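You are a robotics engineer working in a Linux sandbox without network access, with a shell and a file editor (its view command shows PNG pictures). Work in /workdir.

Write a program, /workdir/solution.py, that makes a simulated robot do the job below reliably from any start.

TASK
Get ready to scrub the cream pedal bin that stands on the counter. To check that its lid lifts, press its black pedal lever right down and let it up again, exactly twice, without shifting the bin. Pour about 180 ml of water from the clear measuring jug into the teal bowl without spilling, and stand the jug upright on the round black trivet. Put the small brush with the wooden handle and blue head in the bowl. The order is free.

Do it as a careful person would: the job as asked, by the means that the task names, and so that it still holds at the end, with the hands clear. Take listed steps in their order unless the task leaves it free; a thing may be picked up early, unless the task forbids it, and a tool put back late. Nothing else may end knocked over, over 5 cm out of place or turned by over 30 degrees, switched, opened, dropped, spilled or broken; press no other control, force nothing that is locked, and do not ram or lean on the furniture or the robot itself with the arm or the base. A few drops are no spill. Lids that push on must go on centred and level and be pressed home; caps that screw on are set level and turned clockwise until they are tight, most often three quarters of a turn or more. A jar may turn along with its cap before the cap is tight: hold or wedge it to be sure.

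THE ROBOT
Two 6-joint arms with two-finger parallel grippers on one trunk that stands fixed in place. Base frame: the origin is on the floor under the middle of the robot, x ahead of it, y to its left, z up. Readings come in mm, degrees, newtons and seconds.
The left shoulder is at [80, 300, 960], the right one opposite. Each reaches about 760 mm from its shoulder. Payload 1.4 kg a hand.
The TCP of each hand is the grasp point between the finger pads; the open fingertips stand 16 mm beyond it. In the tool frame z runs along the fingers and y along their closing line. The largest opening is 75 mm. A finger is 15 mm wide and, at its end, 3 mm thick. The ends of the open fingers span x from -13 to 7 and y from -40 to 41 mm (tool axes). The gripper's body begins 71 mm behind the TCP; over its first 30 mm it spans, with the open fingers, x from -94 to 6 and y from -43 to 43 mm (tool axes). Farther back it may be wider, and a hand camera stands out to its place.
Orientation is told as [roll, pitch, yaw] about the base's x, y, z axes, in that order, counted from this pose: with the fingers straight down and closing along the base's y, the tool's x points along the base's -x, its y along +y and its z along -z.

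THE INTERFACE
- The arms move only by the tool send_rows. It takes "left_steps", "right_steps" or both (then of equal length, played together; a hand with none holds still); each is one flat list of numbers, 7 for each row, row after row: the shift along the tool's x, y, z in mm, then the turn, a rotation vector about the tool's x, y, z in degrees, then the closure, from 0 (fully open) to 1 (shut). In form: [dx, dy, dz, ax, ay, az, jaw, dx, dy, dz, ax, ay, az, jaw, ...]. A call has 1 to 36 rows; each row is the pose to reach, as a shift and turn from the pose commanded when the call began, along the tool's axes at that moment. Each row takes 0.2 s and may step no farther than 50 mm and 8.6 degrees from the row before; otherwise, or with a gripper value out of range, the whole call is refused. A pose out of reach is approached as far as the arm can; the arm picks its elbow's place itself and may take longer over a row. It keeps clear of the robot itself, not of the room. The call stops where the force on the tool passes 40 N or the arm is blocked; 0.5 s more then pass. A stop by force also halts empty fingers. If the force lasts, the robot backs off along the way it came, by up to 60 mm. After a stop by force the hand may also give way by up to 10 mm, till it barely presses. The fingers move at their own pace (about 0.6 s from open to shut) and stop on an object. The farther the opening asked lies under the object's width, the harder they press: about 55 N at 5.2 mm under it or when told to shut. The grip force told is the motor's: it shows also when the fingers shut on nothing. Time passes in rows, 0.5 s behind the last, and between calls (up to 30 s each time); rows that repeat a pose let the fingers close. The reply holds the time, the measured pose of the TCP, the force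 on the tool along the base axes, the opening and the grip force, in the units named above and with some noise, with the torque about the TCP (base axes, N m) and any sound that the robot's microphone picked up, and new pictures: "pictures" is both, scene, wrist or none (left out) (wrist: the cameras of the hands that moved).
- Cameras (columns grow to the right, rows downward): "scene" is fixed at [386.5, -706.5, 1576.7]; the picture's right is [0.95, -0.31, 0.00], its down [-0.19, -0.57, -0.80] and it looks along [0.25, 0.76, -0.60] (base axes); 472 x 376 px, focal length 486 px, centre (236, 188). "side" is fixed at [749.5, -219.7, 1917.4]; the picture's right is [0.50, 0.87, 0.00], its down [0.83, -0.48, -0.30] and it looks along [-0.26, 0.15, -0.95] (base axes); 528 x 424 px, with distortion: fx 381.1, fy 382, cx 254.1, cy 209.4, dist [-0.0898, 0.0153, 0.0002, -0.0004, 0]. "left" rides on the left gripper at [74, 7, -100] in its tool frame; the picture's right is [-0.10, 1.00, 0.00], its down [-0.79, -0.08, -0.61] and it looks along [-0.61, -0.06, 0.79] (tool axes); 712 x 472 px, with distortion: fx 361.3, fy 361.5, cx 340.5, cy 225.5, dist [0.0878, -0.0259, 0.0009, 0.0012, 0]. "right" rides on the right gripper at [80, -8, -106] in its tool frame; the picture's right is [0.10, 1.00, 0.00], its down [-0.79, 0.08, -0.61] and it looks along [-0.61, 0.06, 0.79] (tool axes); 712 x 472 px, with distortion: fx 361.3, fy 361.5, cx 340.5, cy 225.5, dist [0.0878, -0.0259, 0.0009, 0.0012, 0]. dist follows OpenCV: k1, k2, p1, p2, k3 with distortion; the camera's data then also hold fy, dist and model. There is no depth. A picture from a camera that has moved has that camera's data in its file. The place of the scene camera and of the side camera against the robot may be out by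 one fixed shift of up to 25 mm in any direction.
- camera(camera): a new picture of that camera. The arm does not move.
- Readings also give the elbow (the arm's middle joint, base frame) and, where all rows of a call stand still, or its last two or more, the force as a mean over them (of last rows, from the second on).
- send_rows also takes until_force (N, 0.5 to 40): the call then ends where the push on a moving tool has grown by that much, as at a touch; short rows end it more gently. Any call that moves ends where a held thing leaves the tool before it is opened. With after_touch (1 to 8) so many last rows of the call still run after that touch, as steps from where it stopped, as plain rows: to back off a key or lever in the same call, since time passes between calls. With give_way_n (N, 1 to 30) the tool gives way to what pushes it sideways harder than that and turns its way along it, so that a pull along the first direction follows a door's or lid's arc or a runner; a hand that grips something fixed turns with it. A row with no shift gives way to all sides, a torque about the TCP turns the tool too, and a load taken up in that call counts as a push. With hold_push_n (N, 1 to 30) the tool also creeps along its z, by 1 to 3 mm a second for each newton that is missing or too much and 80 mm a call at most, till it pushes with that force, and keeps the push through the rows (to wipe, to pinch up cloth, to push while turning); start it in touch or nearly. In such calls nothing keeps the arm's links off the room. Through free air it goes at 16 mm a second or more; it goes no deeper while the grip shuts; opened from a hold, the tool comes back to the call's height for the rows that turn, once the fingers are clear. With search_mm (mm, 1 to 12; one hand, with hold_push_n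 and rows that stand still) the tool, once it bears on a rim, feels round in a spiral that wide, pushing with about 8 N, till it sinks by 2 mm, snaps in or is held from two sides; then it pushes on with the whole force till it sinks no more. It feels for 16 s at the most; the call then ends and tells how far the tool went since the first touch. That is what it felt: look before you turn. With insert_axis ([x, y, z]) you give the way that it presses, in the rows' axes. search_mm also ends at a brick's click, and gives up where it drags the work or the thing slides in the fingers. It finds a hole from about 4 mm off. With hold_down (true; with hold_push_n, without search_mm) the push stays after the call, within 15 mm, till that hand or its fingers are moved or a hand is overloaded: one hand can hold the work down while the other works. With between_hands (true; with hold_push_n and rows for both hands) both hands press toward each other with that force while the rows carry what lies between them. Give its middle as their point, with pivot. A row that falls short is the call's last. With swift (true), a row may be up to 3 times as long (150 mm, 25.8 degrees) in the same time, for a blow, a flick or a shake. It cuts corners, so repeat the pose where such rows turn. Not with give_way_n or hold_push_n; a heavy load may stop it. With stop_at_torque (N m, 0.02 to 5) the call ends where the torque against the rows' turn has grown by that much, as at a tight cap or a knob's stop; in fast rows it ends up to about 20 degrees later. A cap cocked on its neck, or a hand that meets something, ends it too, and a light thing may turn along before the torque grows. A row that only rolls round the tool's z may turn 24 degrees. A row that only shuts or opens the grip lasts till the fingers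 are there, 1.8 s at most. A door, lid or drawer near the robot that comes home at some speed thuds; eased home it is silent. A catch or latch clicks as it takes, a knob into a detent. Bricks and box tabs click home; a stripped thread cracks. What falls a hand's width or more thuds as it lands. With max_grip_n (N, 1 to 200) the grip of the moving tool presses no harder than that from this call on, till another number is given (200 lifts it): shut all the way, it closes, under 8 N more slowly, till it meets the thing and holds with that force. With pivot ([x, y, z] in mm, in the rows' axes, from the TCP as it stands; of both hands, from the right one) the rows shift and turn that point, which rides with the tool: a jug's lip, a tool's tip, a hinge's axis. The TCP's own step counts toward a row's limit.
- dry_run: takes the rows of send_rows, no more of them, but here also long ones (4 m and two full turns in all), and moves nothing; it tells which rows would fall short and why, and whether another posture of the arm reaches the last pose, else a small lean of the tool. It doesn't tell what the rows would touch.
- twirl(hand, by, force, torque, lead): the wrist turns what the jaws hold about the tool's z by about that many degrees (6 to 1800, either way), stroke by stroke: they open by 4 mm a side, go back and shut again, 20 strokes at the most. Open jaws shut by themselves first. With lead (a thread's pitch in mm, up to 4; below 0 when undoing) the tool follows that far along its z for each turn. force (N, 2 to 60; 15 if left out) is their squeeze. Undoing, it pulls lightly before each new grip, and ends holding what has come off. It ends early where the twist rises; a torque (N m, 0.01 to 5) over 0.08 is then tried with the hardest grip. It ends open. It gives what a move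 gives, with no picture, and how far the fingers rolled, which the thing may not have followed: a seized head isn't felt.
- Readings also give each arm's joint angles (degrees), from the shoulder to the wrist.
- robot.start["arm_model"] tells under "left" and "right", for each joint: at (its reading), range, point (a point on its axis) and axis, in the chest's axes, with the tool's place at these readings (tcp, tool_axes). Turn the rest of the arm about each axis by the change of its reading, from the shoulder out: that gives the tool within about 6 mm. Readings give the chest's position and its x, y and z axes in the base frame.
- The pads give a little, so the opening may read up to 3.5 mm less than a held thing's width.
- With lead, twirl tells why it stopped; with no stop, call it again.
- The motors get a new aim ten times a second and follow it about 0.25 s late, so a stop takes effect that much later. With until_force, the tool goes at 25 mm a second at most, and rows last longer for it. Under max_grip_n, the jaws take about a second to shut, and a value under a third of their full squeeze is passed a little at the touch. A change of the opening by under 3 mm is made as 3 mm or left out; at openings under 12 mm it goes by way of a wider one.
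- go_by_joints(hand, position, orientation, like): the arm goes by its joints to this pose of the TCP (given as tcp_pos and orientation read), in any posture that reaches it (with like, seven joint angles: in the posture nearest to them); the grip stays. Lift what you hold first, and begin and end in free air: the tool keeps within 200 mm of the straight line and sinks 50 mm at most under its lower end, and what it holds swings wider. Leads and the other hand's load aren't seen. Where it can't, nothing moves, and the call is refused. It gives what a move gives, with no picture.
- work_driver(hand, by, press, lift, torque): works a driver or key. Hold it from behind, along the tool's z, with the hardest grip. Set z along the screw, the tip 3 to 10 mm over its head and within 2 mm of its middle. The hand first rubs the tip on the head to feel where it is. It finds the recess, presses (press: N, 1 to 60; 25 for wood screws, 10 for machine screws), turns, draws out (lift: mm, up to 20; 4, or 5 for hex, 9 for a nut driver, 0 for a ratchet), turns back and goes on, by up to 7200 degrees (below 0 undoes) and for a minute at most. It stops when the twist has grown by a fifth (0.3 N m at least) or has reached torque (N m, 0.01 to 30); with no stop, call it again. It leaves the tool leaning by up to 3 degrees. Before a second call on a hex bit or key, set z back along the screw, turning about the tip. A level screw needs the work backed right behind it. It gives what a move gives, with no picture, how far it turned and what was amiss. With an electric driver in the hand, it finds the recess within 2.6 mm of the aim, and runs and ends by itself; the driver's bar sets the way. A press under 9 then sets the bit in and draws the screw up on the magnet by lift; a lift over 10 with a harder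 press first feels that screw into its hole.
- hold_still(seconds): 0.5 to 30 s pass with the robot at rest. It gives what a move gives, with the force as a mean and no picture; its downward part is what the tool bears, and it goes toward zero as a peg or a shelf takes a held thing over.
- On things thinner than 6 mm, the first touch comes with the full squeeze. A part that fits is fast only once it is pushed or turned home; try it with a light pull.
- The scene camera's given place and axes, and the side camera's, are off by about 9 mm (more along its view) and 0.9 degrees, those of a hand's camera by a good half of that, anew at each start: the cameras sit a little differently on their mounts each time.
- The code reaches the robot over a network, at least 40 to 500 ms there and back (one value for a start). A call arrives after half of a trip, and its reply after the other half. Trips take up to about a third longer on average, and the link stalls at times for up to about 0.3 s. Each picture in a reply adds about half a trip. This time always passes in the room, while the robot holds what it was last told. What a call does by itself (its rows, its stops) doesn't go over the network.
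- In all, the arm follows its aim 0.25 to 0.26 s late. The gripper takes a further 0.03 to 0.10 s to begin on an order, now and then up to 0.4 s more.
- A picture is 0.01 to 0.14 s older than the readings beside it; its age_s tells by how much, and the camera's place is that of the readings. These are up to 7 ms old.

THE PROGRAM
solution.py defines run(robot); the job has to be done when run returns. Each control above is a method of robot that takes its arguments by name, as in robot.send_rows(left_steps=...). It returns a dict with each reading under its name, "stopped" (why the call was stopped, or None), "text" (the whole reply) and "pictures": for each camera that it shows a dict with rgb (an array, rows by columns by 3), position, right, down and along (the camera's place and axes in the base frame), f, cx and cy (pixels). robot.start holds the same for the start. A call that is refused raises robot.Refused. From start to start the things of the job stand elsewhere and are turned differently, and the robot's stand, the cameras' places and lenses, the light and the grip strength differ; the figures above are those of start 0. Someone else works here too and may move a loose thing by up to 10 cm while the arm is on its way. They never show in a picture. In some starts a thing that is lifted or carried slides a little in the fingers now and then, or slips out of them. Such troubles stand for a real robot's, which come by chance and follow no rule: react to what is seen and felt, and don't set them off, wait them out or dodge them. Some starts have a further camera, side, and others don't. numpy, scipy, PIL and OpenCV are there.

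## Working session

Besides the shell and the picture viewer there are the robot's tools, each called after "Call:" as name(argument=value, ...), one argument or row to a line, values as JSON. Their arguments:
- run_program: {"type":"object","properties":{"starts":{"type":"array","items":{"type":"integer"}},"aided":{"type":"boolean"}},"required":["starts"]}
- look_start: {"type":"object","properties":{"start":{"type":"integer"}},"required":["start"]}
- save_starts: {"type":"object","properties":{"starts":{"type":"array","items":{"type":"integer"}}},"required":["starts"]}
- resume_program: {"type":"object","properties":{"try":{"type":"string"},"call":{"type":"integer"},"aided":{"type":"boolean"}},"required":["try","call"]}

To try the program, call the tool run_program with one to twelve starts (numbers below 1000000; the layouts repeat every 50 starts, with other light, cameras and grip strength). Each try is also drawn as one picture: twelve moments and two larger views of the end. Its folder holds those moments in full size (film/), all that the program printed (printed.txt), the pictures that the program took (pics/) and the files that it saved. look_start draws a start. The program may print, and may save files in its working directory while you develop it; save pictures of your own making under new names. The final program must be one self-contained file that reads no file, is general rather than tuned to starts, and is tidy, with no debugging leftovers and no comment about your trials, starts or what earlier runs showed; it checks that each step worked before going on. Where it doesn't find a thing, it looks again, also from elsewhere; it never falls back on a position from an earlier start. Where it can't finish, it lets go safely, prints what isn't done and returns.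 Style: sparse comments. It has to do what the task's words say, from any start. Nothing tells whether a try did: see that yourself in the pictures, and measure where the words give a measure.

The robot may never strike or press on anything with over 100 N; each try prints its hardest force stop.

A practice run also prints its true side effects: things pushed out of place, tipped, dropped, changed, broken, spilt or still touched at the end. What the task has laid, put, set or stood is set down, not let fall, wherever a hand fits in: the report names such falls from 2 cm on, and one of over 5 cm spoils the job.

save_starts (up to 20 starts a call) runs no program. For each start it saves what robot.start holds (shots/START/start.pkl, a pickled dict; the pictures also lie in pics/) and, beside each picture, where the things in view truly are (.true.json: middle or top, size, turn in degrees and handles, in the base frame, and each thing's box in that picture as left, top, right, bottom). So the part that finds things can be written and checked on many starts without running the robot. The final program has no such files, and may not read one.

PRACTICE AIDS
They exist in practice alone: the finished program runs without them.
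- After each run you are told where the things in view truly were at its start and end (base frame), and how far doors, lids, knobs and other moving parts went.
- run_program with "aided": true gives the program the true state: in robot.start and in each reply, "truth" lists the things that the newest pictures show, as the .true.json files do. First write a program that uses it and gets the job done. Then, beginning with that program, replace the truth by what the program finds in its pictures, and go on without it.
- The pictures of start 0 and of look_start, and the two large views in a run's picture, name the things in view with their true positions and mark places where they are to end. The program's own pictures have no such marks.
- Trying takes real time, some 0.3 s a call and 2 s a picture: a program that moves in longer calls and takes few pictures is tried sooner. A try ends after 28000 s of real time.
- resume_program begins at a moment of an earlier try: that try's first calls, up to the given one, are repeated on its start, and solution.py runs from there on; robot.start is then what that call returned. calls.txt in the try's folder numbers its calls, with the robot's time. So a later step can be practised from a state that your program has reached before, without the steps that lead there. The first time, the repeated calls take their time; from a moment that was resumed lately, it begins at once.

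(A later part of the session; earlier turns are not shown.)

```bash
cd /workdir; ls -la . dev dev/parts; wc -l dev/parts/*
```

```text
.:
total 68
drwxr-xr-x  8 agent agent  4096 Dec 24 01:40 .
drwxr-xr-x 22 root  root   4096 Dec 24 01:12 ..
drwxr-xr-x  3 agent agent  4096 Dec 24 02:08 dev
drwxr-xr-x  2 agent agent  4096 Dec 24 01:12 pics
drwxr-xr-x 17 agent agent  4096 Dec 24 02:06 runs
drwxr-xr-x 42 agent agent  4096 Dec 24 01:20 shots
-rw-r--r--  1 agent agent 30837 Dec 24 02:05 solution.py
drwxr-xr-x  3 agent agent  4096 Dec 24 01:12 start0
drwxr-xr-x  2 agent agent  4096 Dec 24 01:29 view

dev:
total 736240
drwxr-xr-x 3 agent agent      4096 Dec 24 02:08 .
drwxr-xr-x 8 agent agent      4096 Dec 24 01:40 ..
-rw-r--r-- 1 agent agent      4845 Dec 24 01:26 ba.py
-rw-r--r-- 1 agent agent   1427599 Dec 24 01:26 ba_004_start0.pkl
-rw-r--r-- 1 agent agent   1840999 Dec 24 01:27 ba_004_start2.pkl
-rw-r--r-- 1 agent agent   1358143 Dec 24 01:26 ba_004_start5.pkl
-rw-r--r-- 1 agent agent   1458583 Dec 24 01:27 ba_004_start8.pkl
-rw-r--r-- 1 agent agent      3799 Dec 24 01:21 base.py
-rw-r--r-- 1 agent agent      7038 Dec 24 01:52 cal_004_start0.pkl
-rw-r--r-- 1 agent agent      7567 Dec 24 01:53 cal_004_start2.pkl
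-rw-r--r-- 1 agent agent      6510 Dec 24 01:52 cal_004_start5.pkl
-rw-r--r-- 1 agent agent      7567 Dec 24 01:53 cal_004_start8.pkl
-rw-r--r-- 1 agent agent      1435 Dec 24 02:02 cal_008_0.pkl
-rw-r--r-- 1 agent agent      1435 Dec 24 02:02 cal_008_2.pkl
-rw-r--r-- 1 agent agent      1435 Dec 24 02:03 cal_008_24.pkl
-rw-r--r-- 1 agent agent      1435 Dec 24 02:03 cal_008_26.pkl
-rw-r--r-- 1 agent agent      1435 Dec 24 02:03 cal_008_27.pkl
-rw-r--r-- 1 agent agent      1435 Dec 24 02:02 cal_008_8.pkl
-rw-r--r-- 1 agent agent      1198 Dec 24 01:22 e1.py
-rw-r--r-- 1 agent agent      1371 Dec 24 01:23 e2.py
-rw-r--r-- 1 agent agent       546 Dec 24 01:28 e3.py
-rw-r--r-- 1 agent agent      2690 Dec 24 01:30 e4.py
-rw-r--r-- 1 agent agent      1264 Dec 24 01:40 e5.py
-rw-r--r-- 1 agent agent      1413 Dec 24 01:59 e6.py
-rw-r--r-- 1 agent agent       792 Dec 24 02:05 e7.py
-rw-r--r-- 1 agent agent 561991623 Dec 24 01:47 grip0.pkl
-rw-r--r-- 1 agent agent 178824087 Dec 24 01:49 grip1.pkl
-rw-r--r-- 1 agent agent       686 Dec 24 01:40 kin.py
-rw-r--r-- 1 agent agent      3317 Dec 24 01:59 lib.py
-rw-r--r-- 1 agent agent       820 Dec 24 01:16 mont.py
-rw-r--r-- 1 agent agent       351 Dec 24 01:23 mp.py
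drwxr-xr-x 2 agent agent      4096 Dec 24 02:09 parts
-rw-r--r-- 1 agent agent      1054 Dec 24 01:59 spy.py
-rw-r--r-- 1 agent agent       697 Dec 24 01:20 summ.py
-rw-r--r-- 1 agent agent       586 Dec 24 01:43 t1.py
-rw-r--r-- 1 agent agent      1227 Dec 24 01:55 t10.py
-rw-r--r-- 1 agent agent       813 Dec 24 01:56 t11.py
-rw-r--r-- 1 agent agent      2322 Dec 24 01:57 t12.py
-rw-r--r-- 1 agent agent       631 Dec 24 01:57 t13.py
-rw-r--r-- 1 agent agent      1139 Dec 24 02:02 t14.py
-rw-r--r-- 1 agent agent       620 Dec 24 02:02 t15.py
-rw-r--r-- 1 agent agent       946 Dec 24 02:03 t16.py
-rw-r--r-- 1 agent agent       939 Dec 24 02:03 t17.py
-rw-r--r-- 1 agent agent       556 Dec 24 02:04 t18.py
-rw-r--r-- 1 agent agent       537 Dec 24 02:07 t19.py
-rw-r--r-- 1 agent agent       729 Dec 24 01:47 t2.py
-rw-r--r-- 1 agent agent      1010 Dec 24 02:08 t20.py
-rw-r--r-- 1 agent agent      2772 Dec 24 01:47 t3.py
-rw-r--r-- 1 agent agent      2081 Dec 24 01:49 t4.py
-rw-r--r-- 1 agent agent       812 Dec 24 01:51 t5.py
-rw-r--r-- 1 agent agent      1206 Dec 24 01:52 t6.py
-rw-r--r-- 1 agent agent       392 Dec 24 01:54 t7.py
-rw-r--r-- 1 agent agent       470 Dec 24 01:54 t8.py
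-rw-r--r-- 1 agent agent      1867 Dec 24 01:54 t9.py
-rw-r--r-- 1 agent agent   6763011 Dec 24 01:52 ties.pkl
-rw-r--r-- 1 agent agent      1025 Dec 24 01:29 vis.py

dev/parts:
total 60
drwxr-xr-x 2 agent agent  4096 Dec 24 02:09 .
drwxr-xr-x 3 agent agent  4096 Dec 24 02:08 ..
-rw-r--r-- 1 agent agent  7188 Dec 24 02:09 0_head.py
-rw-r--r-- 1 agent agent  9754 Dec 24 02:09 1_view.py
-rw-r--r-- 1 agent agent 10296 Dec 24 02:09 2_shapes.py
-rw-r--r-- 1 agent agent  8101 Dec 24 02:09 3_arm.py
-rw-r--r-- 1 agent agent 10372 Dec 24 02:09 4_scene.py
  206 dev/parts/0_head.py
  194 dev/parts/1_view.py
  242 dev/parts/2_shapes.py
  182 dev/parts/3_arm.py
  201 dev/parts/4_scene.py
 1025 total
```

```bash
cd /workdir/dev; cat parts/0_head.py parts/1_view.py
```

```text
"""Try the bin's pedal twice, pour 180 ml into the bowl, stand the jug on the trivet
and lay the brush in the bowl.

Lengths are in mm and angles in degrees; poses are 4x4 matrices in the base frame.
"""
from contextlib import suppress
from functools import cached_property

import cv2
import numpy as np
from numpy.linalg import inv, norm
from scipy.spatial.distance import cdist
from scipy.spatial.transform import Rotation

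COUNTER = 915.0
POUR_ML = 180.0
X, Y, Z = np.eye(3)


class Trouble(Exception):
    """A step has not worked."""


class Stopped(Trouble):
    """The robot has ended a move by itself."""


# ---------------------------------------------------------------- geometry

def sin(degrees):
    return np.sin(np.radians(degrees))


def cos(degrees):
    return np.cos(np.radians(degrees))


def heading(v):
    return np.degrees(np.arctan2(v[..., 1], v[..., 0]))


def wrap(degrees):
    return (degrees + 180) % 360 - 180


def unit(v):
    return v / (norm(v, axis=-1, keepdims=True) + 1e-9)


def vec(*parts):
    return np.stack(np.broadcast_arrays(*parts), -1).astype(float)


def grid(*axes):
    return vec(*np.meshgrid(*axes, indexing="ij")).reshape(-1, len(axes))


def pose(shift=(0, 0, 0), turn=(0, 0, 0)):
    """Poses from shifts and rotation vectors."""
    shift, turn = np.broadcast_arrays(np.asarray(shift, float), np.radians(turn))
    T = np.zeros(shift.shape[:-1] + (4, 4))
    T[..., :3, :3] = Rotation.from_rotvec(turn.reshape(-1, 3).copy()).as_matrix().reshape(shift.shape + (3,))
    T[..., :3, 3] = shift
    T[..., 3, 3] = 1
    return T


def turn_of(T):
    return Rotation.from_matrix(T[..., :3, :3]).as_rotvec(degrees=True)


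def tilt_of(T):
    return np.degrees(np.arccos(np.clip(T[..., 2, 2], -1, 1)))


def turned(axis, degrees):
    return pose(turn=np.multiply.outer(degrees, axis))


def standing(x, y, yaw=0.0, z=COUNTER):
    return pose(vec(x, y, z), vec(0, 0, yaw))


def carry(T, points):
    """Points given in the frames T, in the frame that T is given in."""
    points = np.asarray(points, float)
    if points.ndim == 1:
        return T[..., :3, :3] @ points + T[..., :3, 3]
    return points @ np.swapaxes(T[..., :3, :3], -1, -2) + T[..., None, :3, 3]


def tool(place, yaw, lean, roll=0.0):
    """A hand whose fingers lean from straight down toward the heading yaw."""
    return pose(place, vec(0, 0, yaw)) @ turned(Y, 180.0 - lean) @ turned(Z, roll)


def between(A, B, mm, degrees):
    """Even steps from A, which is left out, to B."""
    shift, turn = B[:3, 3] - A[:3, 3], turn_of(inv(A) @ B)
    count = int(max(1, np.ceil(norm(shift) / mm), np.ceil(norm(turn) / degrees)))
    share = np.arange(1, count + 1)[:, None] / count
    return pose(share * shift) @ A @ pose(turn=share * turn)


def through(poses, mm, degrees):
    return np.concatenate([between(A, B, mm, degrees) for A, B in zip(poses, poses[1:])])


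def robust_fit(residuals, x, sigma, scales):
    """Least squares that shuts out ever smaller outliers, with a prior around zero."""
    for scale in scales:
        r = residuals(x)
        J = np.array([residuals(x + 1e-3 * step) - r for step in np.eye(len(x))]).T / 1e-3
        JW = J.T / (1 + (r / scale) ** 2) ** 2 / scale
        x = x - np.linalg.solve(JW @ J + np.diag(sigma ** -2.0), JW @ r + x / sigma ** 2)
    return x


def climb(score, x, spread, rounds=14, count=120):
    """The best parameters near x and their score; score takes many sets at once."""
    random = np.random.default_rng(0)
    best = mean = np.array(x, float)
    cover = np.diag(np.square(spread, dtype=float))
    for _ in range(rounds):
        trials = np.vstack([best, mean, random.multivariate_normal(mean, cover, count)])
        scores = score(trials)
        elite = trials[np.argsort(-scores)[:count // 8]]
        cover = 0.3 * cover + 0.7 * (elite - mean).T @ (elite - mean) / len(elite)
        best, mean = elite[0], elite.mean(0)
    return best, scores.max()


def peaks(score, trials, count, apart):
    """The best of the trials, no two of them nearer than apart in all parameters."""
    scores = np.concatenate([score(part) for part in np.array_split(trials, len(trials) // 500 + 1)])
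    found = []
    while len(found) < count and np.isfinite(scores).any():
        found.append(trials[scores.argmax()])
        scores[(abs(trials - found[-1]) < apart).all(1)] = -np.inf
    return found


# -------------------------------------------------------------- kinematics

BASES = {"left": vec(60, 300, 960), "right": vec(60, -300, 960)}
SHOULDER, UPPER_ARM, FOREARM, WRIST = 20.0, 264.0, 252.2, 74.0
TCP = vec(43.8, 0, 166.4)
CHAIN = ((0 * Z, Z), (SHOULDER * X, Y), (UPPER_ARM * Z, Y), (FOREARM * Z, Y), (WRIST * Z, -X), (0 * Z, Z))
LOWEST = vec(-100, -70, 18, -74, -88, -118)
HIGHEST = vec(100, 118, 158, 101, 88, 118)
STIFFNESS = vec(80, 80, 80, 10, 10, 10) * 1000 * np.pi / 180  # N mm per degree
FRICTION = vec(0.15, 0.45, 0.35, 0.25, 0.1, 0.2)  # degrees by which a joint trails its command


def links(base, q):
    """The frames of the six joints and of the tool."""
    T, frames = pose(base), []
    for (shift, axis), angle in zip(CHAIN, np.moveaxis(q, -1, 0)):
        T = T @ pose(shift, np.multiply.outer(angle, axis))
        frames.append(T)
    return frames + [T @ pose(TCP)]


def forward(base, q):
    return links(base, q)[-1]


def inverse(base, T):
    """Joint angles for tool poses; beyond reach the elbow's angle is zero."""
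    x, z = T[..., :3, 0], T[..., :3, 2]
    wrist = carry(T, -TCP) - base
    swing = heading(wrist)
    out, across = vec(cos(swing), sin(swing), 0), vec(-sin(swing), cos(swing), 0)
    pitch = heading(vec(z[..., 2], (z * out).sum(-1))) % 360
    side = np.degrees(np.arcsin(np.clip((z * across).sum(-1), -1, 1)))
    hinge = cos(pitch)[..., None] * out - sin(pitch)[..., None] * Z
    roll = heading(vec((hinge * x).sum(-1), (np.cross(hinge, x) * z).sum(-1)))
    span = vec(wrist[..., 2] - WRIST * cos(pitch), (wrist * out).sum(-1) - WRIST * sin(pitch) - SHOULDER)
    bend = ((span ** 2).sum(-1) - UPPER_ARM ** 2 - FOREARM ** 2) / (2 * UPPER_ARM * FOREARM)
    elbow = np.degrees(np.arccos(np.clip(bend, -1, 1)))
    shoulder = heading(span) - heading(vec(UPPER_ARM + FOREARM * cos(elbow), FOREARM * sin(elbow)))
    return vec(swing, shoulder, elbow, pitch - shoulder - elbow, side, roll)


def joint_room(q):
    return np.minimum(q - LOWEST, HIGHEST - q).min(-1)


def give(base, q, load):
    """How far the soft joints yield; load tells a force and where it acts from the tool's pose."""
    *joints, T = links(base, q)
    force, at = load(T)
    levers = [np.cross(J[..., :3, :3] @ axis, at - J[..., :3, 3]) for J, (_, axis) in zip(joints, CHAIN)]
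    return vec(*((lever * force).sum(-1) for lever in levers)) / STIFFNESS


def droop(q):
    """What the hand's own weight adds to the joints' angles, unseen by the motors."""
    return vec(0, 1.7, -1.4, 0.9, 0.3, 0) * give(0 * Z, q, lambda T: (-Z, carry(T, (-44, 0, -110))))


def read_pose(reply, hand):
    turn = Rotation.from_euler("xyz", reply[hand + "_orientation"], degrees=True).as_rotvec(degrees=True)
    return pose(reply[hand + "_tcp_pos"], turn) @ turned(Y, 180.0)



# ---------------------------------------------------------------- pictures

# The open right hand as its own camera sees it, in the tool frame; the left is its mirror image.
HAND_OUTLINE = (
    [(-24.3, -58.3, -68.1), (3.8, -61.8, -68.1), (5.9, -60.4, -62.5), (5.7, -60.4, -51), (7, -58.6, -47.4),
     (6.6, -44.2, -12), (6.3, -39.6, 15.7), (4.7, -37.4, 16.6), (-5.5, -37.4, 16.7), (-19.1, -37.5, 1.9),
     (-41.1, -37.8, -33.4)],
    [(7.4, -24.5, -63.2), (7.6, -5.7, -63.3), (5.8, -3.2, -63.2), (3.2, -2, -63.2), (1.3, -2.3, -69.4)],
    [(0.6, -1.5, -69.7), (0.5, 18.8, -69.7)],
    [(-51.1, 37.6, -45.7), (-19.1, 37.5, 1.3), (-5.5, 37.4, 16.7), (4.7, 37.5, 16.6), (6.2, 39.5, 15.7),
     (6.7, 44.1, -12), (7.8, 60.2, -54), (8.1, 60, -62), (-36, 59.9, -62.1)])
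FINGER = np.array([(6, 0, 17), (-6, 0, 17), (7, 2, 16), (8, 23, -50), (8, 24, -70), (8, 0, -70), (-19, 0, 2),
                   (-67, 0, -70), (-67, 23, -70)], float)
PALM = grid((-90, 8), (-62, 62), (-125, -63))


def sample(image, pixels):
    flat = np.clip(pixels, -9, 9999).reshape(-1, pixels.shape[-2], 2).astype(np.float32)
    return cv2.remap(image, flat, None, cv2.INTER_LINEAR).reshape(pixels.shape[:-1] + image.shape[2:])


def line(corners, step=4.0):
    """Points along a line through the corners, each with a second point that gives its direction."""
    corners = np.asarray(corners, float)
    run = np.r_[0, np.cumsum(norm(np.diff(corners, axis=0), axis=1))]
    count = max(1, round(run[-1] / step))
    at = (np.arange(count) + 0.5) * run[-1] / count + vec(0, 0.1)[:, None]
    return vec(*(np.interp(at, run, part) for part in corners.T))


def lines(*parts):
    return np.concatenate(parts, -2)


def placed(T, outline):
    return np.stack([carry(T, points) for points in outline])


class View:
    """A picture with its camera's pose T."""

    def __init__(self, picture):
        self.rgb = np.ascontiguousarray(picture["rgb"], np.uint8)
        self.focal = vec(picture["f"], picture.get("fy", picture["f"]))
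        self.centre = vec(picture["cx"], picture["cy"])
        self.dist = np.array(picture.get("dist", np.zeros(5)), float)
        axes = Rotation.from_matrix(vec(picture["right"], picture["down"], picture["along"]))
        self.T = pose(picture["position"], axes.as_rotvec(degrees=True))
        self.free = np.ones(self.rgb.shape[:2], np.float32)
        self.blurred = {}

    @property
    def eye(self):
        return self.T[:3, 3]

    def project(self, points, T=None):
        p = carry(inv(self.T if T is None else T), points)
        depth = np.maximum(p[..., 2], 1.0)
        x, y = p[..., 0] / depth, p[..., 1] / depth
        k1, k2, p1, p2, k3 = self.dist
        r = np.minimum(x * x + y * y, 2.0)
        gain = 1 + r * (k1 + r * (k2 + r * k3)) + np.clip(2 * (p1 * y + p2 * x), -0.1, 0.1)
        return vec(x * gain + p2 * r, y * gain + p1 * r) * self.focal + self.centre

    def rays(self, pixels):
        flat = ((pixels - self.centre) / self.focal).reshape(-1, 1, 2)
        flat = cv2.undistortPointsIter(flat, np.eye(3), self.dist, None, None, (3, 20, 1e-7))[:, 0]
        return vec(flat[:, 0], flat[:, 1], 1)

    def hide(self, points, T=None):
        """Leave out what lies behind the hull of these points."""
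        hull = cv2.convexHull(np.clip(self.project(points, T), -4000, 4000).round().astype(np.int32))
        cv2.fillConvexPoly(self.free, hull, 0)
        cv2.polylines(self.free, [hull], True, 0, 7)

    def shows(self, points):
        return sample(self.free, self.project(points))

    @cached_property
    def features(self):
        grey = cv2.cvtColor(self.rgb, cv2.COLOR_RGB2GRAY)
        grey = (255 * (grey / max(grey.max(), 1)) ** 0.7).astype(np.uint8)
        sift = cv2.SIFT_create(2000, contrastThreshold=0.012)
        keys, marks = sift.detectAndCompute(grey, self.free.astype(np.uint8))
        if len(keys) < 2:
            return np.ones((2, 3)), np.zeros((2, 128), np.float32)
        return self.rays(np.array([key.pt for key in keys])), np.sqrt(marks / marks.sum(1, keepdims=True))

    @cached_property
    def edges(self):
        """Edge directions as doubled angles, so that speckle cancels; faint edges count like strong ones."""
        image = cv2.GaussianBlur(np.sqrt(self.rgb + np.float32(10)), (0, 0), 0.7)
        across, down = cv2.Scharr(image, -1, 1, 0), cv2.Scharr(image, -1, 0, 1)
        power = (across ** 2 + down ** 2).sum(2)
        scale = power + cv2.GaussianBlur(power, (0, 0), 3) + 3 * np.percentile(power, 20) + 0.1
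        field = np.dstack([(down ** 2 - across ** 2).sum(2), -2 * (across * down).sum(2)])
        return (field * (self.free / scale)[..., None]).astype(np.float32)

    @cached_property
    def tints(self):
        light = np.log(cv2.GaussianBlur(self.rgb, (0, 0), 1.2) + np.float32(6))
        tints = light[..., ::2] - light[..., 1:2]
        return np.dstack([tints - np.median(tints, (0, 1)), light[..., 1] - np.percentile(light[..., 1], 90)])

    def resembles(self, points, tint):
        """From 0 to 1; a tint is the logarithm of red over green, blue over green and brightness."""
        off = (sample(self.tints, self.project(points)) - tint) / vec(0.22, 0.2, 0.8)
        return np.exp(-0.5 * (off ** 2).sum(-1)) * self.shows(points)

    def follows(self, outline, blur):
        """How well the picture's edges run along each point of an outline, from -1 to 1."""
        if blur not in self.blurred:
            self.blurred[blur] = cv2.GaussianBlur(self.edges, (0, 0), blur)
        here, ahead = self.project(outline)
        way, edge = unit(ahead - here), sample(self.blurred[blur], here)
        return edge[..., 0] * (way[..., 0] ** 2 - way[..., 1] ** 2) + edge[..., 1] * 2 * way[..., 0] * way[..., 1]


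def matches(a, b, most=120):
    """The rays of two views toward the same spots."""
    (rays_a, marks_a), (rays_b, marks_b) = a.features, b.features
    likeness = marks_a @ marks_b.T
    index, partner = np.arange(len(likeness)), likeness.argmax(1)
    first, mutual = likeness[index, partner], likeness.max(0)[partner]
    likeness[index, partner] = 0
    good = (first == mutual) & (1 - first < 0.65 * (1 - likeness.max(1)))
    pairs = np.stack([rays_a[good], rays_b[partner[good]]], 1)
    if len(pairs) < 20:
        return pairs[:0]
    _, fits = cv2.findEssentialMat(pairs[:, 0, :2].copy(), pairs[:, 1, :2].copy(), np.eye(3), cv2.RANSAC, 0.999, 0.003)
    if fits is None or fits.sum() < 15:
        return pairs[:0]
    return np.random.default_rng(0).permutation(pairs[fits[:, 0] > 0])[:most]


class Ties:
    """Spots seen in pairs of views."""

    def __init__(self, views, pairs):
        found = [matches(views[a], views[b]) for a, b in pairs]
        self.rays = np.concatenate(found)
        self.views = np.repeat(pairs, [len(rays) for rays in found], axis=0)
        self.on_counter = np.zeros(len(self.rays), bool)

    def sights(self, cameras):
        T = cameras[self.views.T]
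        return (*unit(np.einsum("knij,nkj->kni", T[..., :3, :3], self.rays)), *T[..., :3, 3])

    def errors(self, cameras):
        """In about pixels: how far the rays pass each other, and how far they meet off the counter."""
        a, b, eye_a, eye_b = self.sights(cameras)
        normal_a, normal_b = np.cross(eye_b - eye_a, a), np.cross(eye_b - eye_a, b)
        passing = (normal_a * b).sum(1) / np.sqrt((normal_a ** 2 + normal_b ** 2).sum(1) + 1)
        spot = eye_a + a * ((COUNTER - eye_a[:, 2]) / np.minimum(a[:, 2], -0.01))[:, None]
        height = (np.cross(unit(spot - eye_b), b) * unit(normal_b)).sum(1)
        return 500 * np.r_[passing, 0.7 * height[self.on_counter]]

    def find_counter(self, cameras, doubt=24):
        """Mark the spots that lie in one nearly level plane at about the counter's height."""
        a, b, eye_a, eye_b = self.sights(cameras)
        normal = np.cross(b, np.cross(a, b))
        depth = ((eye_b - eye_a) * normal).sum(1) / ((a * normal).sum(1) + 1e-9)
        x, y, z = (eye_a + a * depth[:, None]).T
        slack = 0.7 + abs(depth * a[:, 2]) / (500 * norm(normal, axis=1) + 1)

        def within(plane):
            height, along, across = plane.T[..., None]
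            return (abs(z - height - along * (x - np.median(x)) - across * (y - np.median(y))) < slack) & (a[:, 2] < -0.12)

        planes = grid(*(np.arange(-n, n + 1) for n in (doubt, doubt // 2, doubt // 4))) / vec(1, 400, 400) + COUNTER * X
        self.on_counter = within(peaks(lambda plane: within(plane).mean(1), planes, 1, 1)[0])


def fit_mount(hand, views, mount):
    """The camera's true pose on the hand, from the outline of the open fingers."""
    side = 1 if hand == "right" else -1
    outline = (lines(*map(line, HAND_OUTLINE)) * vec(1, side, 1))[::side]
    mean = np.log(np.mean([view.rgb for view in views], (0, 3)) + 15).astype(np.float32)

    def contrast(x, image, reach):
        here, ahead = (views[0].project(points, mount @ pose(x[:, :3], x[:, 3:])) for points in outline)
        out = reach * unit(ahead - here)[..., ::-1] * vec(1, -1)
        outer, inner = sample(image, here + out), sample(image, here - out)
        steps = np.where(np.minimum(outer, inner) < 2.7, 0.4, np.tanh(1.5 * (outer - inner)))
        return steps.mean(1) - 0.003 * (x[:, 3:] ** 2).sum(1)

    rough = cv2.GaussianBlur(mean, (0, 0), 4)
    trials = grid(np.arange(-15, 16, 3), np.arange(-15, 16, 3), np.arange(-32, 33, 4), 0, 0, 0)
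    x = peaks(lambda x: contrast(x, rough, 7), trials, 1, 1)[0]
    for reach in (4, 1):
        image = cv2.GaussianBlur(mean, (0, 0), 0.7 * reach)
        x, score = climb(lambda x: contrast(x, image, reach), x, (0.4 * reach, 0.4 * reach, 0.6 * reach, 0.3, 0.3, 0.3), 20)
    return mount @ pose(x[:3], x[3:]) if score > 0.15 else mount
```

```bash
cd /workdir/dev; cat parts/2_shapes.py
```

```text
# ------------------------------------------------------------------ things

def ring(radius, height, count=48, start=0.0, span=360.0):
    """A level circle or arc as an outline; the arguments may be arrays."""
    radius, height, start = (np.asarray(v)[..., None] for v in np.broadcast_arrays(radius, height, start))
    angles = start + span * (np.arange(count) + 0.5) / count
    return np.stack([vec(radius * cos(a), radius * sin(a), height) for a in (angles, angles + 0.1)])


def flanks(profile, eye):
    """The two sides of a round body, given by an outline of (radius, height), as seen from eye."""
    (r, z), (r2, z2) = np.moveaxis(profile, -1, 1)
    eye = eye[..., None, :]
    half = np.degrees(np.arccos(np.clip((r + (r2 - r) / (z2 - z) * (eye[..., 2] - z)) / norm(eye[..., :2], axis=-1), -1, 1)))
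    return lines(*(np.stack([vec(r * cos(a), r * sin(a), z), vec(r2 * cos(a), r2 * sin(a), z2)])
                   for a in (heading(eye) + half, heading(eye) - half)))


def tube(core, radii, eye):
    """The two sides of a bar around the outline core, as seen from eye."""
    here, ahead = core
    out = radii * unit(radii * np.cross(ahead - here, here - eye[..., None, :]))
    return lines(np.stack([here + out, ahead + out]), np.stack([here - out, ahead - out]))


def balls(points, radius):
    return np.concatenate([points, np.full(points.shape[:-1] + (1,), radius)], -1)


def carry_balls(T, local):
    centres = carry(T, local[:, :3])
    return vec(*np.moveaxis(centres, -1, 0), local[:, 3])


class Thing:
    """Something with the pose T, its origin on the counter when it stands there.

    It is found by the edges and tints of its round body, then turned to fit its details.
    Its solids are upright cylinders (x, y, radius, height) that cover it. A good view
    shows its marks from about the distance and elevation that vantage gives.
    """
    turns = np.arange(0, 360, 4)
    doubt = vec(2, 2, 0.2, 0, 0, 1.5)
    enough = 0.17

    def __init__(self):
        self.T, self.views = None, []

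    @property
    def place(self):
        return self.T[:3, 3]

    def details(self, eye):
        return []

    def tints(self, eye, detailed):
        return []

    def evidence(self, views, T, blur, detailed=True):
        """The mean support in the views for each part, where the thing has the poses T."""
        support = seen = 0
        for view in views:
            eye = carry(inv(T), view.eye)
            outlines = [placed(T, part) for part in self.body(eye) + (self.details(eye) if detailed else [])]
            patches = [(carry(T, points), tint) for points, tint in self.tints(eye, detailed)]
            support = support + vec(*(view.follows(part, blur).mean(-1) for part in outlines),
                                    *(0.4 * view.resembles(*patch).mean(-1) for patch in patches))
            seen = seen + vec(*(view.shows(part[0]).mean(-1) for part in outlines + patches))
        return support / (seen + 0.1 * len(views))

    def refine(self, views, T, doubt=None, about=None):
        """The best pose near T and its score; doubt tells the likely shifts and turns in the frame about."""
        about, x = T if about is None else about, np.zeros(6)

        def moved(x):
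            return about @ pose(x[..., :3], x[..., 3:]) @ inv(about) @ T

        for blur in (2.0, 0.7):
            spread = blur * (self.doubt if doubt is None else doubt) + 1e-6
            x, score = climb(lambda y: self.evidence(views, moved(y), blur).mean(-1)
                             - 0.0005 * (((y - x) / spread) ** 2).sum(1), x, spread, 9, 72)
        return moved(x), score

    def search(self, views, places, z=COUNTER):
        """The best pose over the places (x, y) and its score."""
        def body_fit(x):
            return self.evidence(views, standing(*x.T, 0, z), 3.0, False).mean(-1)

        fits = []
        for place in peaks(body_fit, places, 3, 25):
            turned_round = standing(*climb(body_fit, place, (4, 4), 3, 40)[0], self.turns, z)
            fits.append(self.refine(views, turned_round[self.evidence(views, turned_round, 2.0).mean(-1).argmax()]))
        return max(fits, key=lambda fit: fit[1])


class Vessel(Thing):
    """Its inside is given as radii at heights."""

    def water(self, views, T, arc):
        """The ml that it holds by its waterline, or None; arc is how much of the line's far side shows."""
        heights = np.arange(self.HEIGHTS[0], self.HEIGHTS[-1] - 12, 0.1)
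        radii = np.interp(heights, self.HEIGHTS, self.RADII)
        volumes = np.cumsum(np.pi * radii ** 2 * 0.1) / 1000
        support = seen = 0
        for view in views:
            waterline = placed(T, ring(radii, heights, 60, heading(-carry(inv(T), view.eye)) - arc / 2, arc))
            support, seen = support + view.follows(waterline, 0.7).mean(1), seen + view.shows(waterline[0]).mean(1)
        support = support / (seen + 0.15 * len(views)) * (volumes > 60)
        note("water", self.name, volumes[support.argmax()], heights[support.argmax()], support.max())
        return volumes[support.argmax()] if support.max() > 0.2 else None


class Bowl(Vessel):
    name = "bowl"
    turns = np.zeros(1)
    doubt = vec(2, 2, 0.5, 0, 0, 0)
    solids = [(0, 0, 79, 67)]
    marks = np.r_[ring(77, 66, 8)[0], ring(45, 50, 6)[0]]
    vantage = (250, 36)
    OUTSIDE = line([(62.8, 28), (67.9, 36), (71.7, 44), (74.4, 52), (76.6, 59)])
    HEIGHTS = (7, 8, 10, 14, 20, 28, 34, 44, 58, 66)
    RADII = (0, 22, 31, 40, 49, 57.5, 62, 67.7, 72.7, 75.3)

    def body(self, eye):
        return [tube(ring(77.4, 65.5), 1.1, eye), flanks(self.OUTSIDE, eye)]

    def tints(self, eye, detailed):
        return [(ring(74, 52, 7, heading(eye) - 60, 120)[0], (-0.53, 0.18, -0.4)),
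                (ring(72, 56, 7, heading(eye) + 120, 120)[0], (-0.15, -0.13, 0))]


class Jug(Vessel):
    """Its x axis runs from the handle to the spout."""
    name = "jug"
    enough = 0.15
    widths = (5, 14)
    LIP = vec(72, 0, 145)
    solids = [(0, 0, 60, 145), (55, 0, 18, 145), (-72, 0, 13, 139), (-91, 0, 13, 139)]
    marks = np.r_[grid((-50, 0, 50), 0, (5, 40, 140)), grid(-96, 0, (35, 65, 95, 130))]
    skin = balls(np.vstack([marks, LIP] + [ring(48 + z / 12, z, 16, -11.25)[0] for z in np.linspace(0, 145, 7)]), 1)
    vantage = (280, 20)
    OUTSIDE = line([(48.5, 6), (59.4, 138)], 8)
    HANDLE = line([(-61, 0, 133), *((-76 - 20 * sin(a), 0, 113 + 20 * cos(a)) for a in range(0, 91, 15)), (-96, 0, 34)], 6)
    HEIGHTS, RADII = (2, 145), (46.7, 58.5)
    INSIDE = np.array([p for p in grid(*[np.arange(-55, 60, 10)] * 2, np.arange(7, 145, 10)) if norm(p[:2]) < 46.5 + p[2] / 12])

    def __init__(self):
        super().__init__()
        self.ml = None

    def body(self, eye):
        return [flanks(self.OUTSIDE, eye), ring(59.6, 144.8, 24, heading(eye)), ring(47.7, 3, 12, heading(eye) - 75, 150)]

    def details(self, eye):
        return [tube(self.HANDLE, vec(5, 10, 5), eye)]

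    def weight(self, T):
        """In newtons, with where it acts."""
        ml = np.minimum(self.ml, np.interp(tilt_of(T), TILTS, KEPT))[..., None]
        cells = carry(T, self.INSIDE)
        wet = 0.0098 * (cells[..., 2].argsort().argsort() < ml)[..., None]
        newtons = 1.5 + wet.sum(-2)
        return newtons, (1.5 * carry(T, (-6, 0, 65)) + (wet * cells).sum(-2)) / newtons


# The ml that stay in the jug at each tilt.
TILTS = (0, 40, 55, 63, 67, 70, 73, 76, 79, 82, 90)
KEPT = (1200, 720, 410, 250, 195, 155, 118, 85, 54, 30, 0)


class Trivet(Thing):
    name = "trivet"
    turns = np.arange(0, 180, 4)
    doubt = vec(2, 2, 0, 0, 0, 1.5)
    TOP = COUNTER + 18
    solids = [(0, 0, 90, 18)]
    marks = np.r_[ring(84, 19, 10)[0], ring(35, 19, 4)[0]]
    vantage = (300, 36)
    BARS = lines(*(line([(-x, y, 14.5), (x, y, 14.5)], 25) for y in range(-60, 61, 20) for x in [(76 ** 2 - y ** 2) ** 0.5]))

    def body(self, eye):
        return [tube(ring(84, 14.5, 24), 4.2, eye)]

    def details(self, eye):
        return [tube(self.BARS, 3.6, eye)]

    def tints(self, eye, detailed):
        return [(ring(84, 17, 12)[0], (0.12, -0.06, -1))]


class Brush(Thing):
    """Its origin lies in the head, and its x axis points away from the handle."""
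    name = "brush"
    doubt = vec(2, 2, 0.5, 0, 0.2, 1.2)
    widths = (11, 27)
    TIP = vec(27, 0, 0)
    solids = [(x, 0, 22 if x > -40 else 14, 12) for x in range(-168, 20, 20)]
    marks = grid(np.linspace(-175, 20, 14), 0, 12)
    skin = balls(np.r_[grid(np.arange(-175, -30, 12), 0, 6), grid((-25, 0, 22), (-13, 13), 6)], 6)
    vantage = (250, 40)
    SIDES = lines(*(line([(-172, 9.3 * s, 6), (-105, 9.3 * s, 6), (-42, 12.4 * s, 6)], 8) for s in (1, -1)))
    ENDS = lines(line([(-175, -8.5, 6), (-180, -5, 6), (-181.5, 0, 6), (-180, 5, 6), (-175, 8.5, 6)], 3),
                 line([(-30.5, -11, 8), (-30.5, -4, 9.6), (-30.5, 4, 9.6), (-30.5, 11, 8)], 2))

    def body(self, eye):
        return []

    def details(self, eye):
        return [self.SIDES, self.ENDS]

    def tints(self, eye, detailed):
        blue, wood = (-0.05, 0.32, -0.9), (0.3, -0.36, -0.3)
        if not detailed:
            return [(ring(11, 9, 6)[0], blue)]
        return [(grid((-25, -10, 5, 20), (-12, 12), 9), blue), (grid(np.arange(-170, -30, 19), (-4, 4), 8), wood)]

    def weight(self, T):
        return 0.25, carry(T, (-70, 0, 5))


class Bin(Thing):
    """Its x axis points away from the pedal."""
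    name = "bin"
    turns = np.arange(-80, 81, 2)
    doubt = vec(2, 2, 0.2, 0, 0, 0.7)
    PEDAL = vec(-150, 0, 44)
    solids = [(0, 0, 130, 350)] + [(-150, y, 27, 44) for y in (-26, 0, 26)]
    marks = np.r_[grid((-170, -130), (-45, 0, 45), 44), ring(123, 30, 6, 110, 140)[0], grid(-40, (-118, 118), 90)]
    vantage = (330, 25)
    WALL = line([(122.3, 40), (122.3, 240)], 20)
    TREAD = line([(-160, 46.5, 42), (-139, 46.5, 42), (-131, 43, 42), (-127.5, 35, 42),
                  (-127.5, -35, 42), (-131, -43, 42), (-139, -46.5, 42), (-160, -46.5, 42)], 5)

    def body(self, eye):
        return [flanks(self.WALL, eye), ring(122.3, 26, 16, heading(eye) - 65, 130)]

    def details(self, eye):
        return [self.TREAD]

    def tints(self, eye, detailed):
        return [(ring(122.3, 65, 8, heading(eye) - 60, 120)[0], (-0.05, -0.02, 0))]
```

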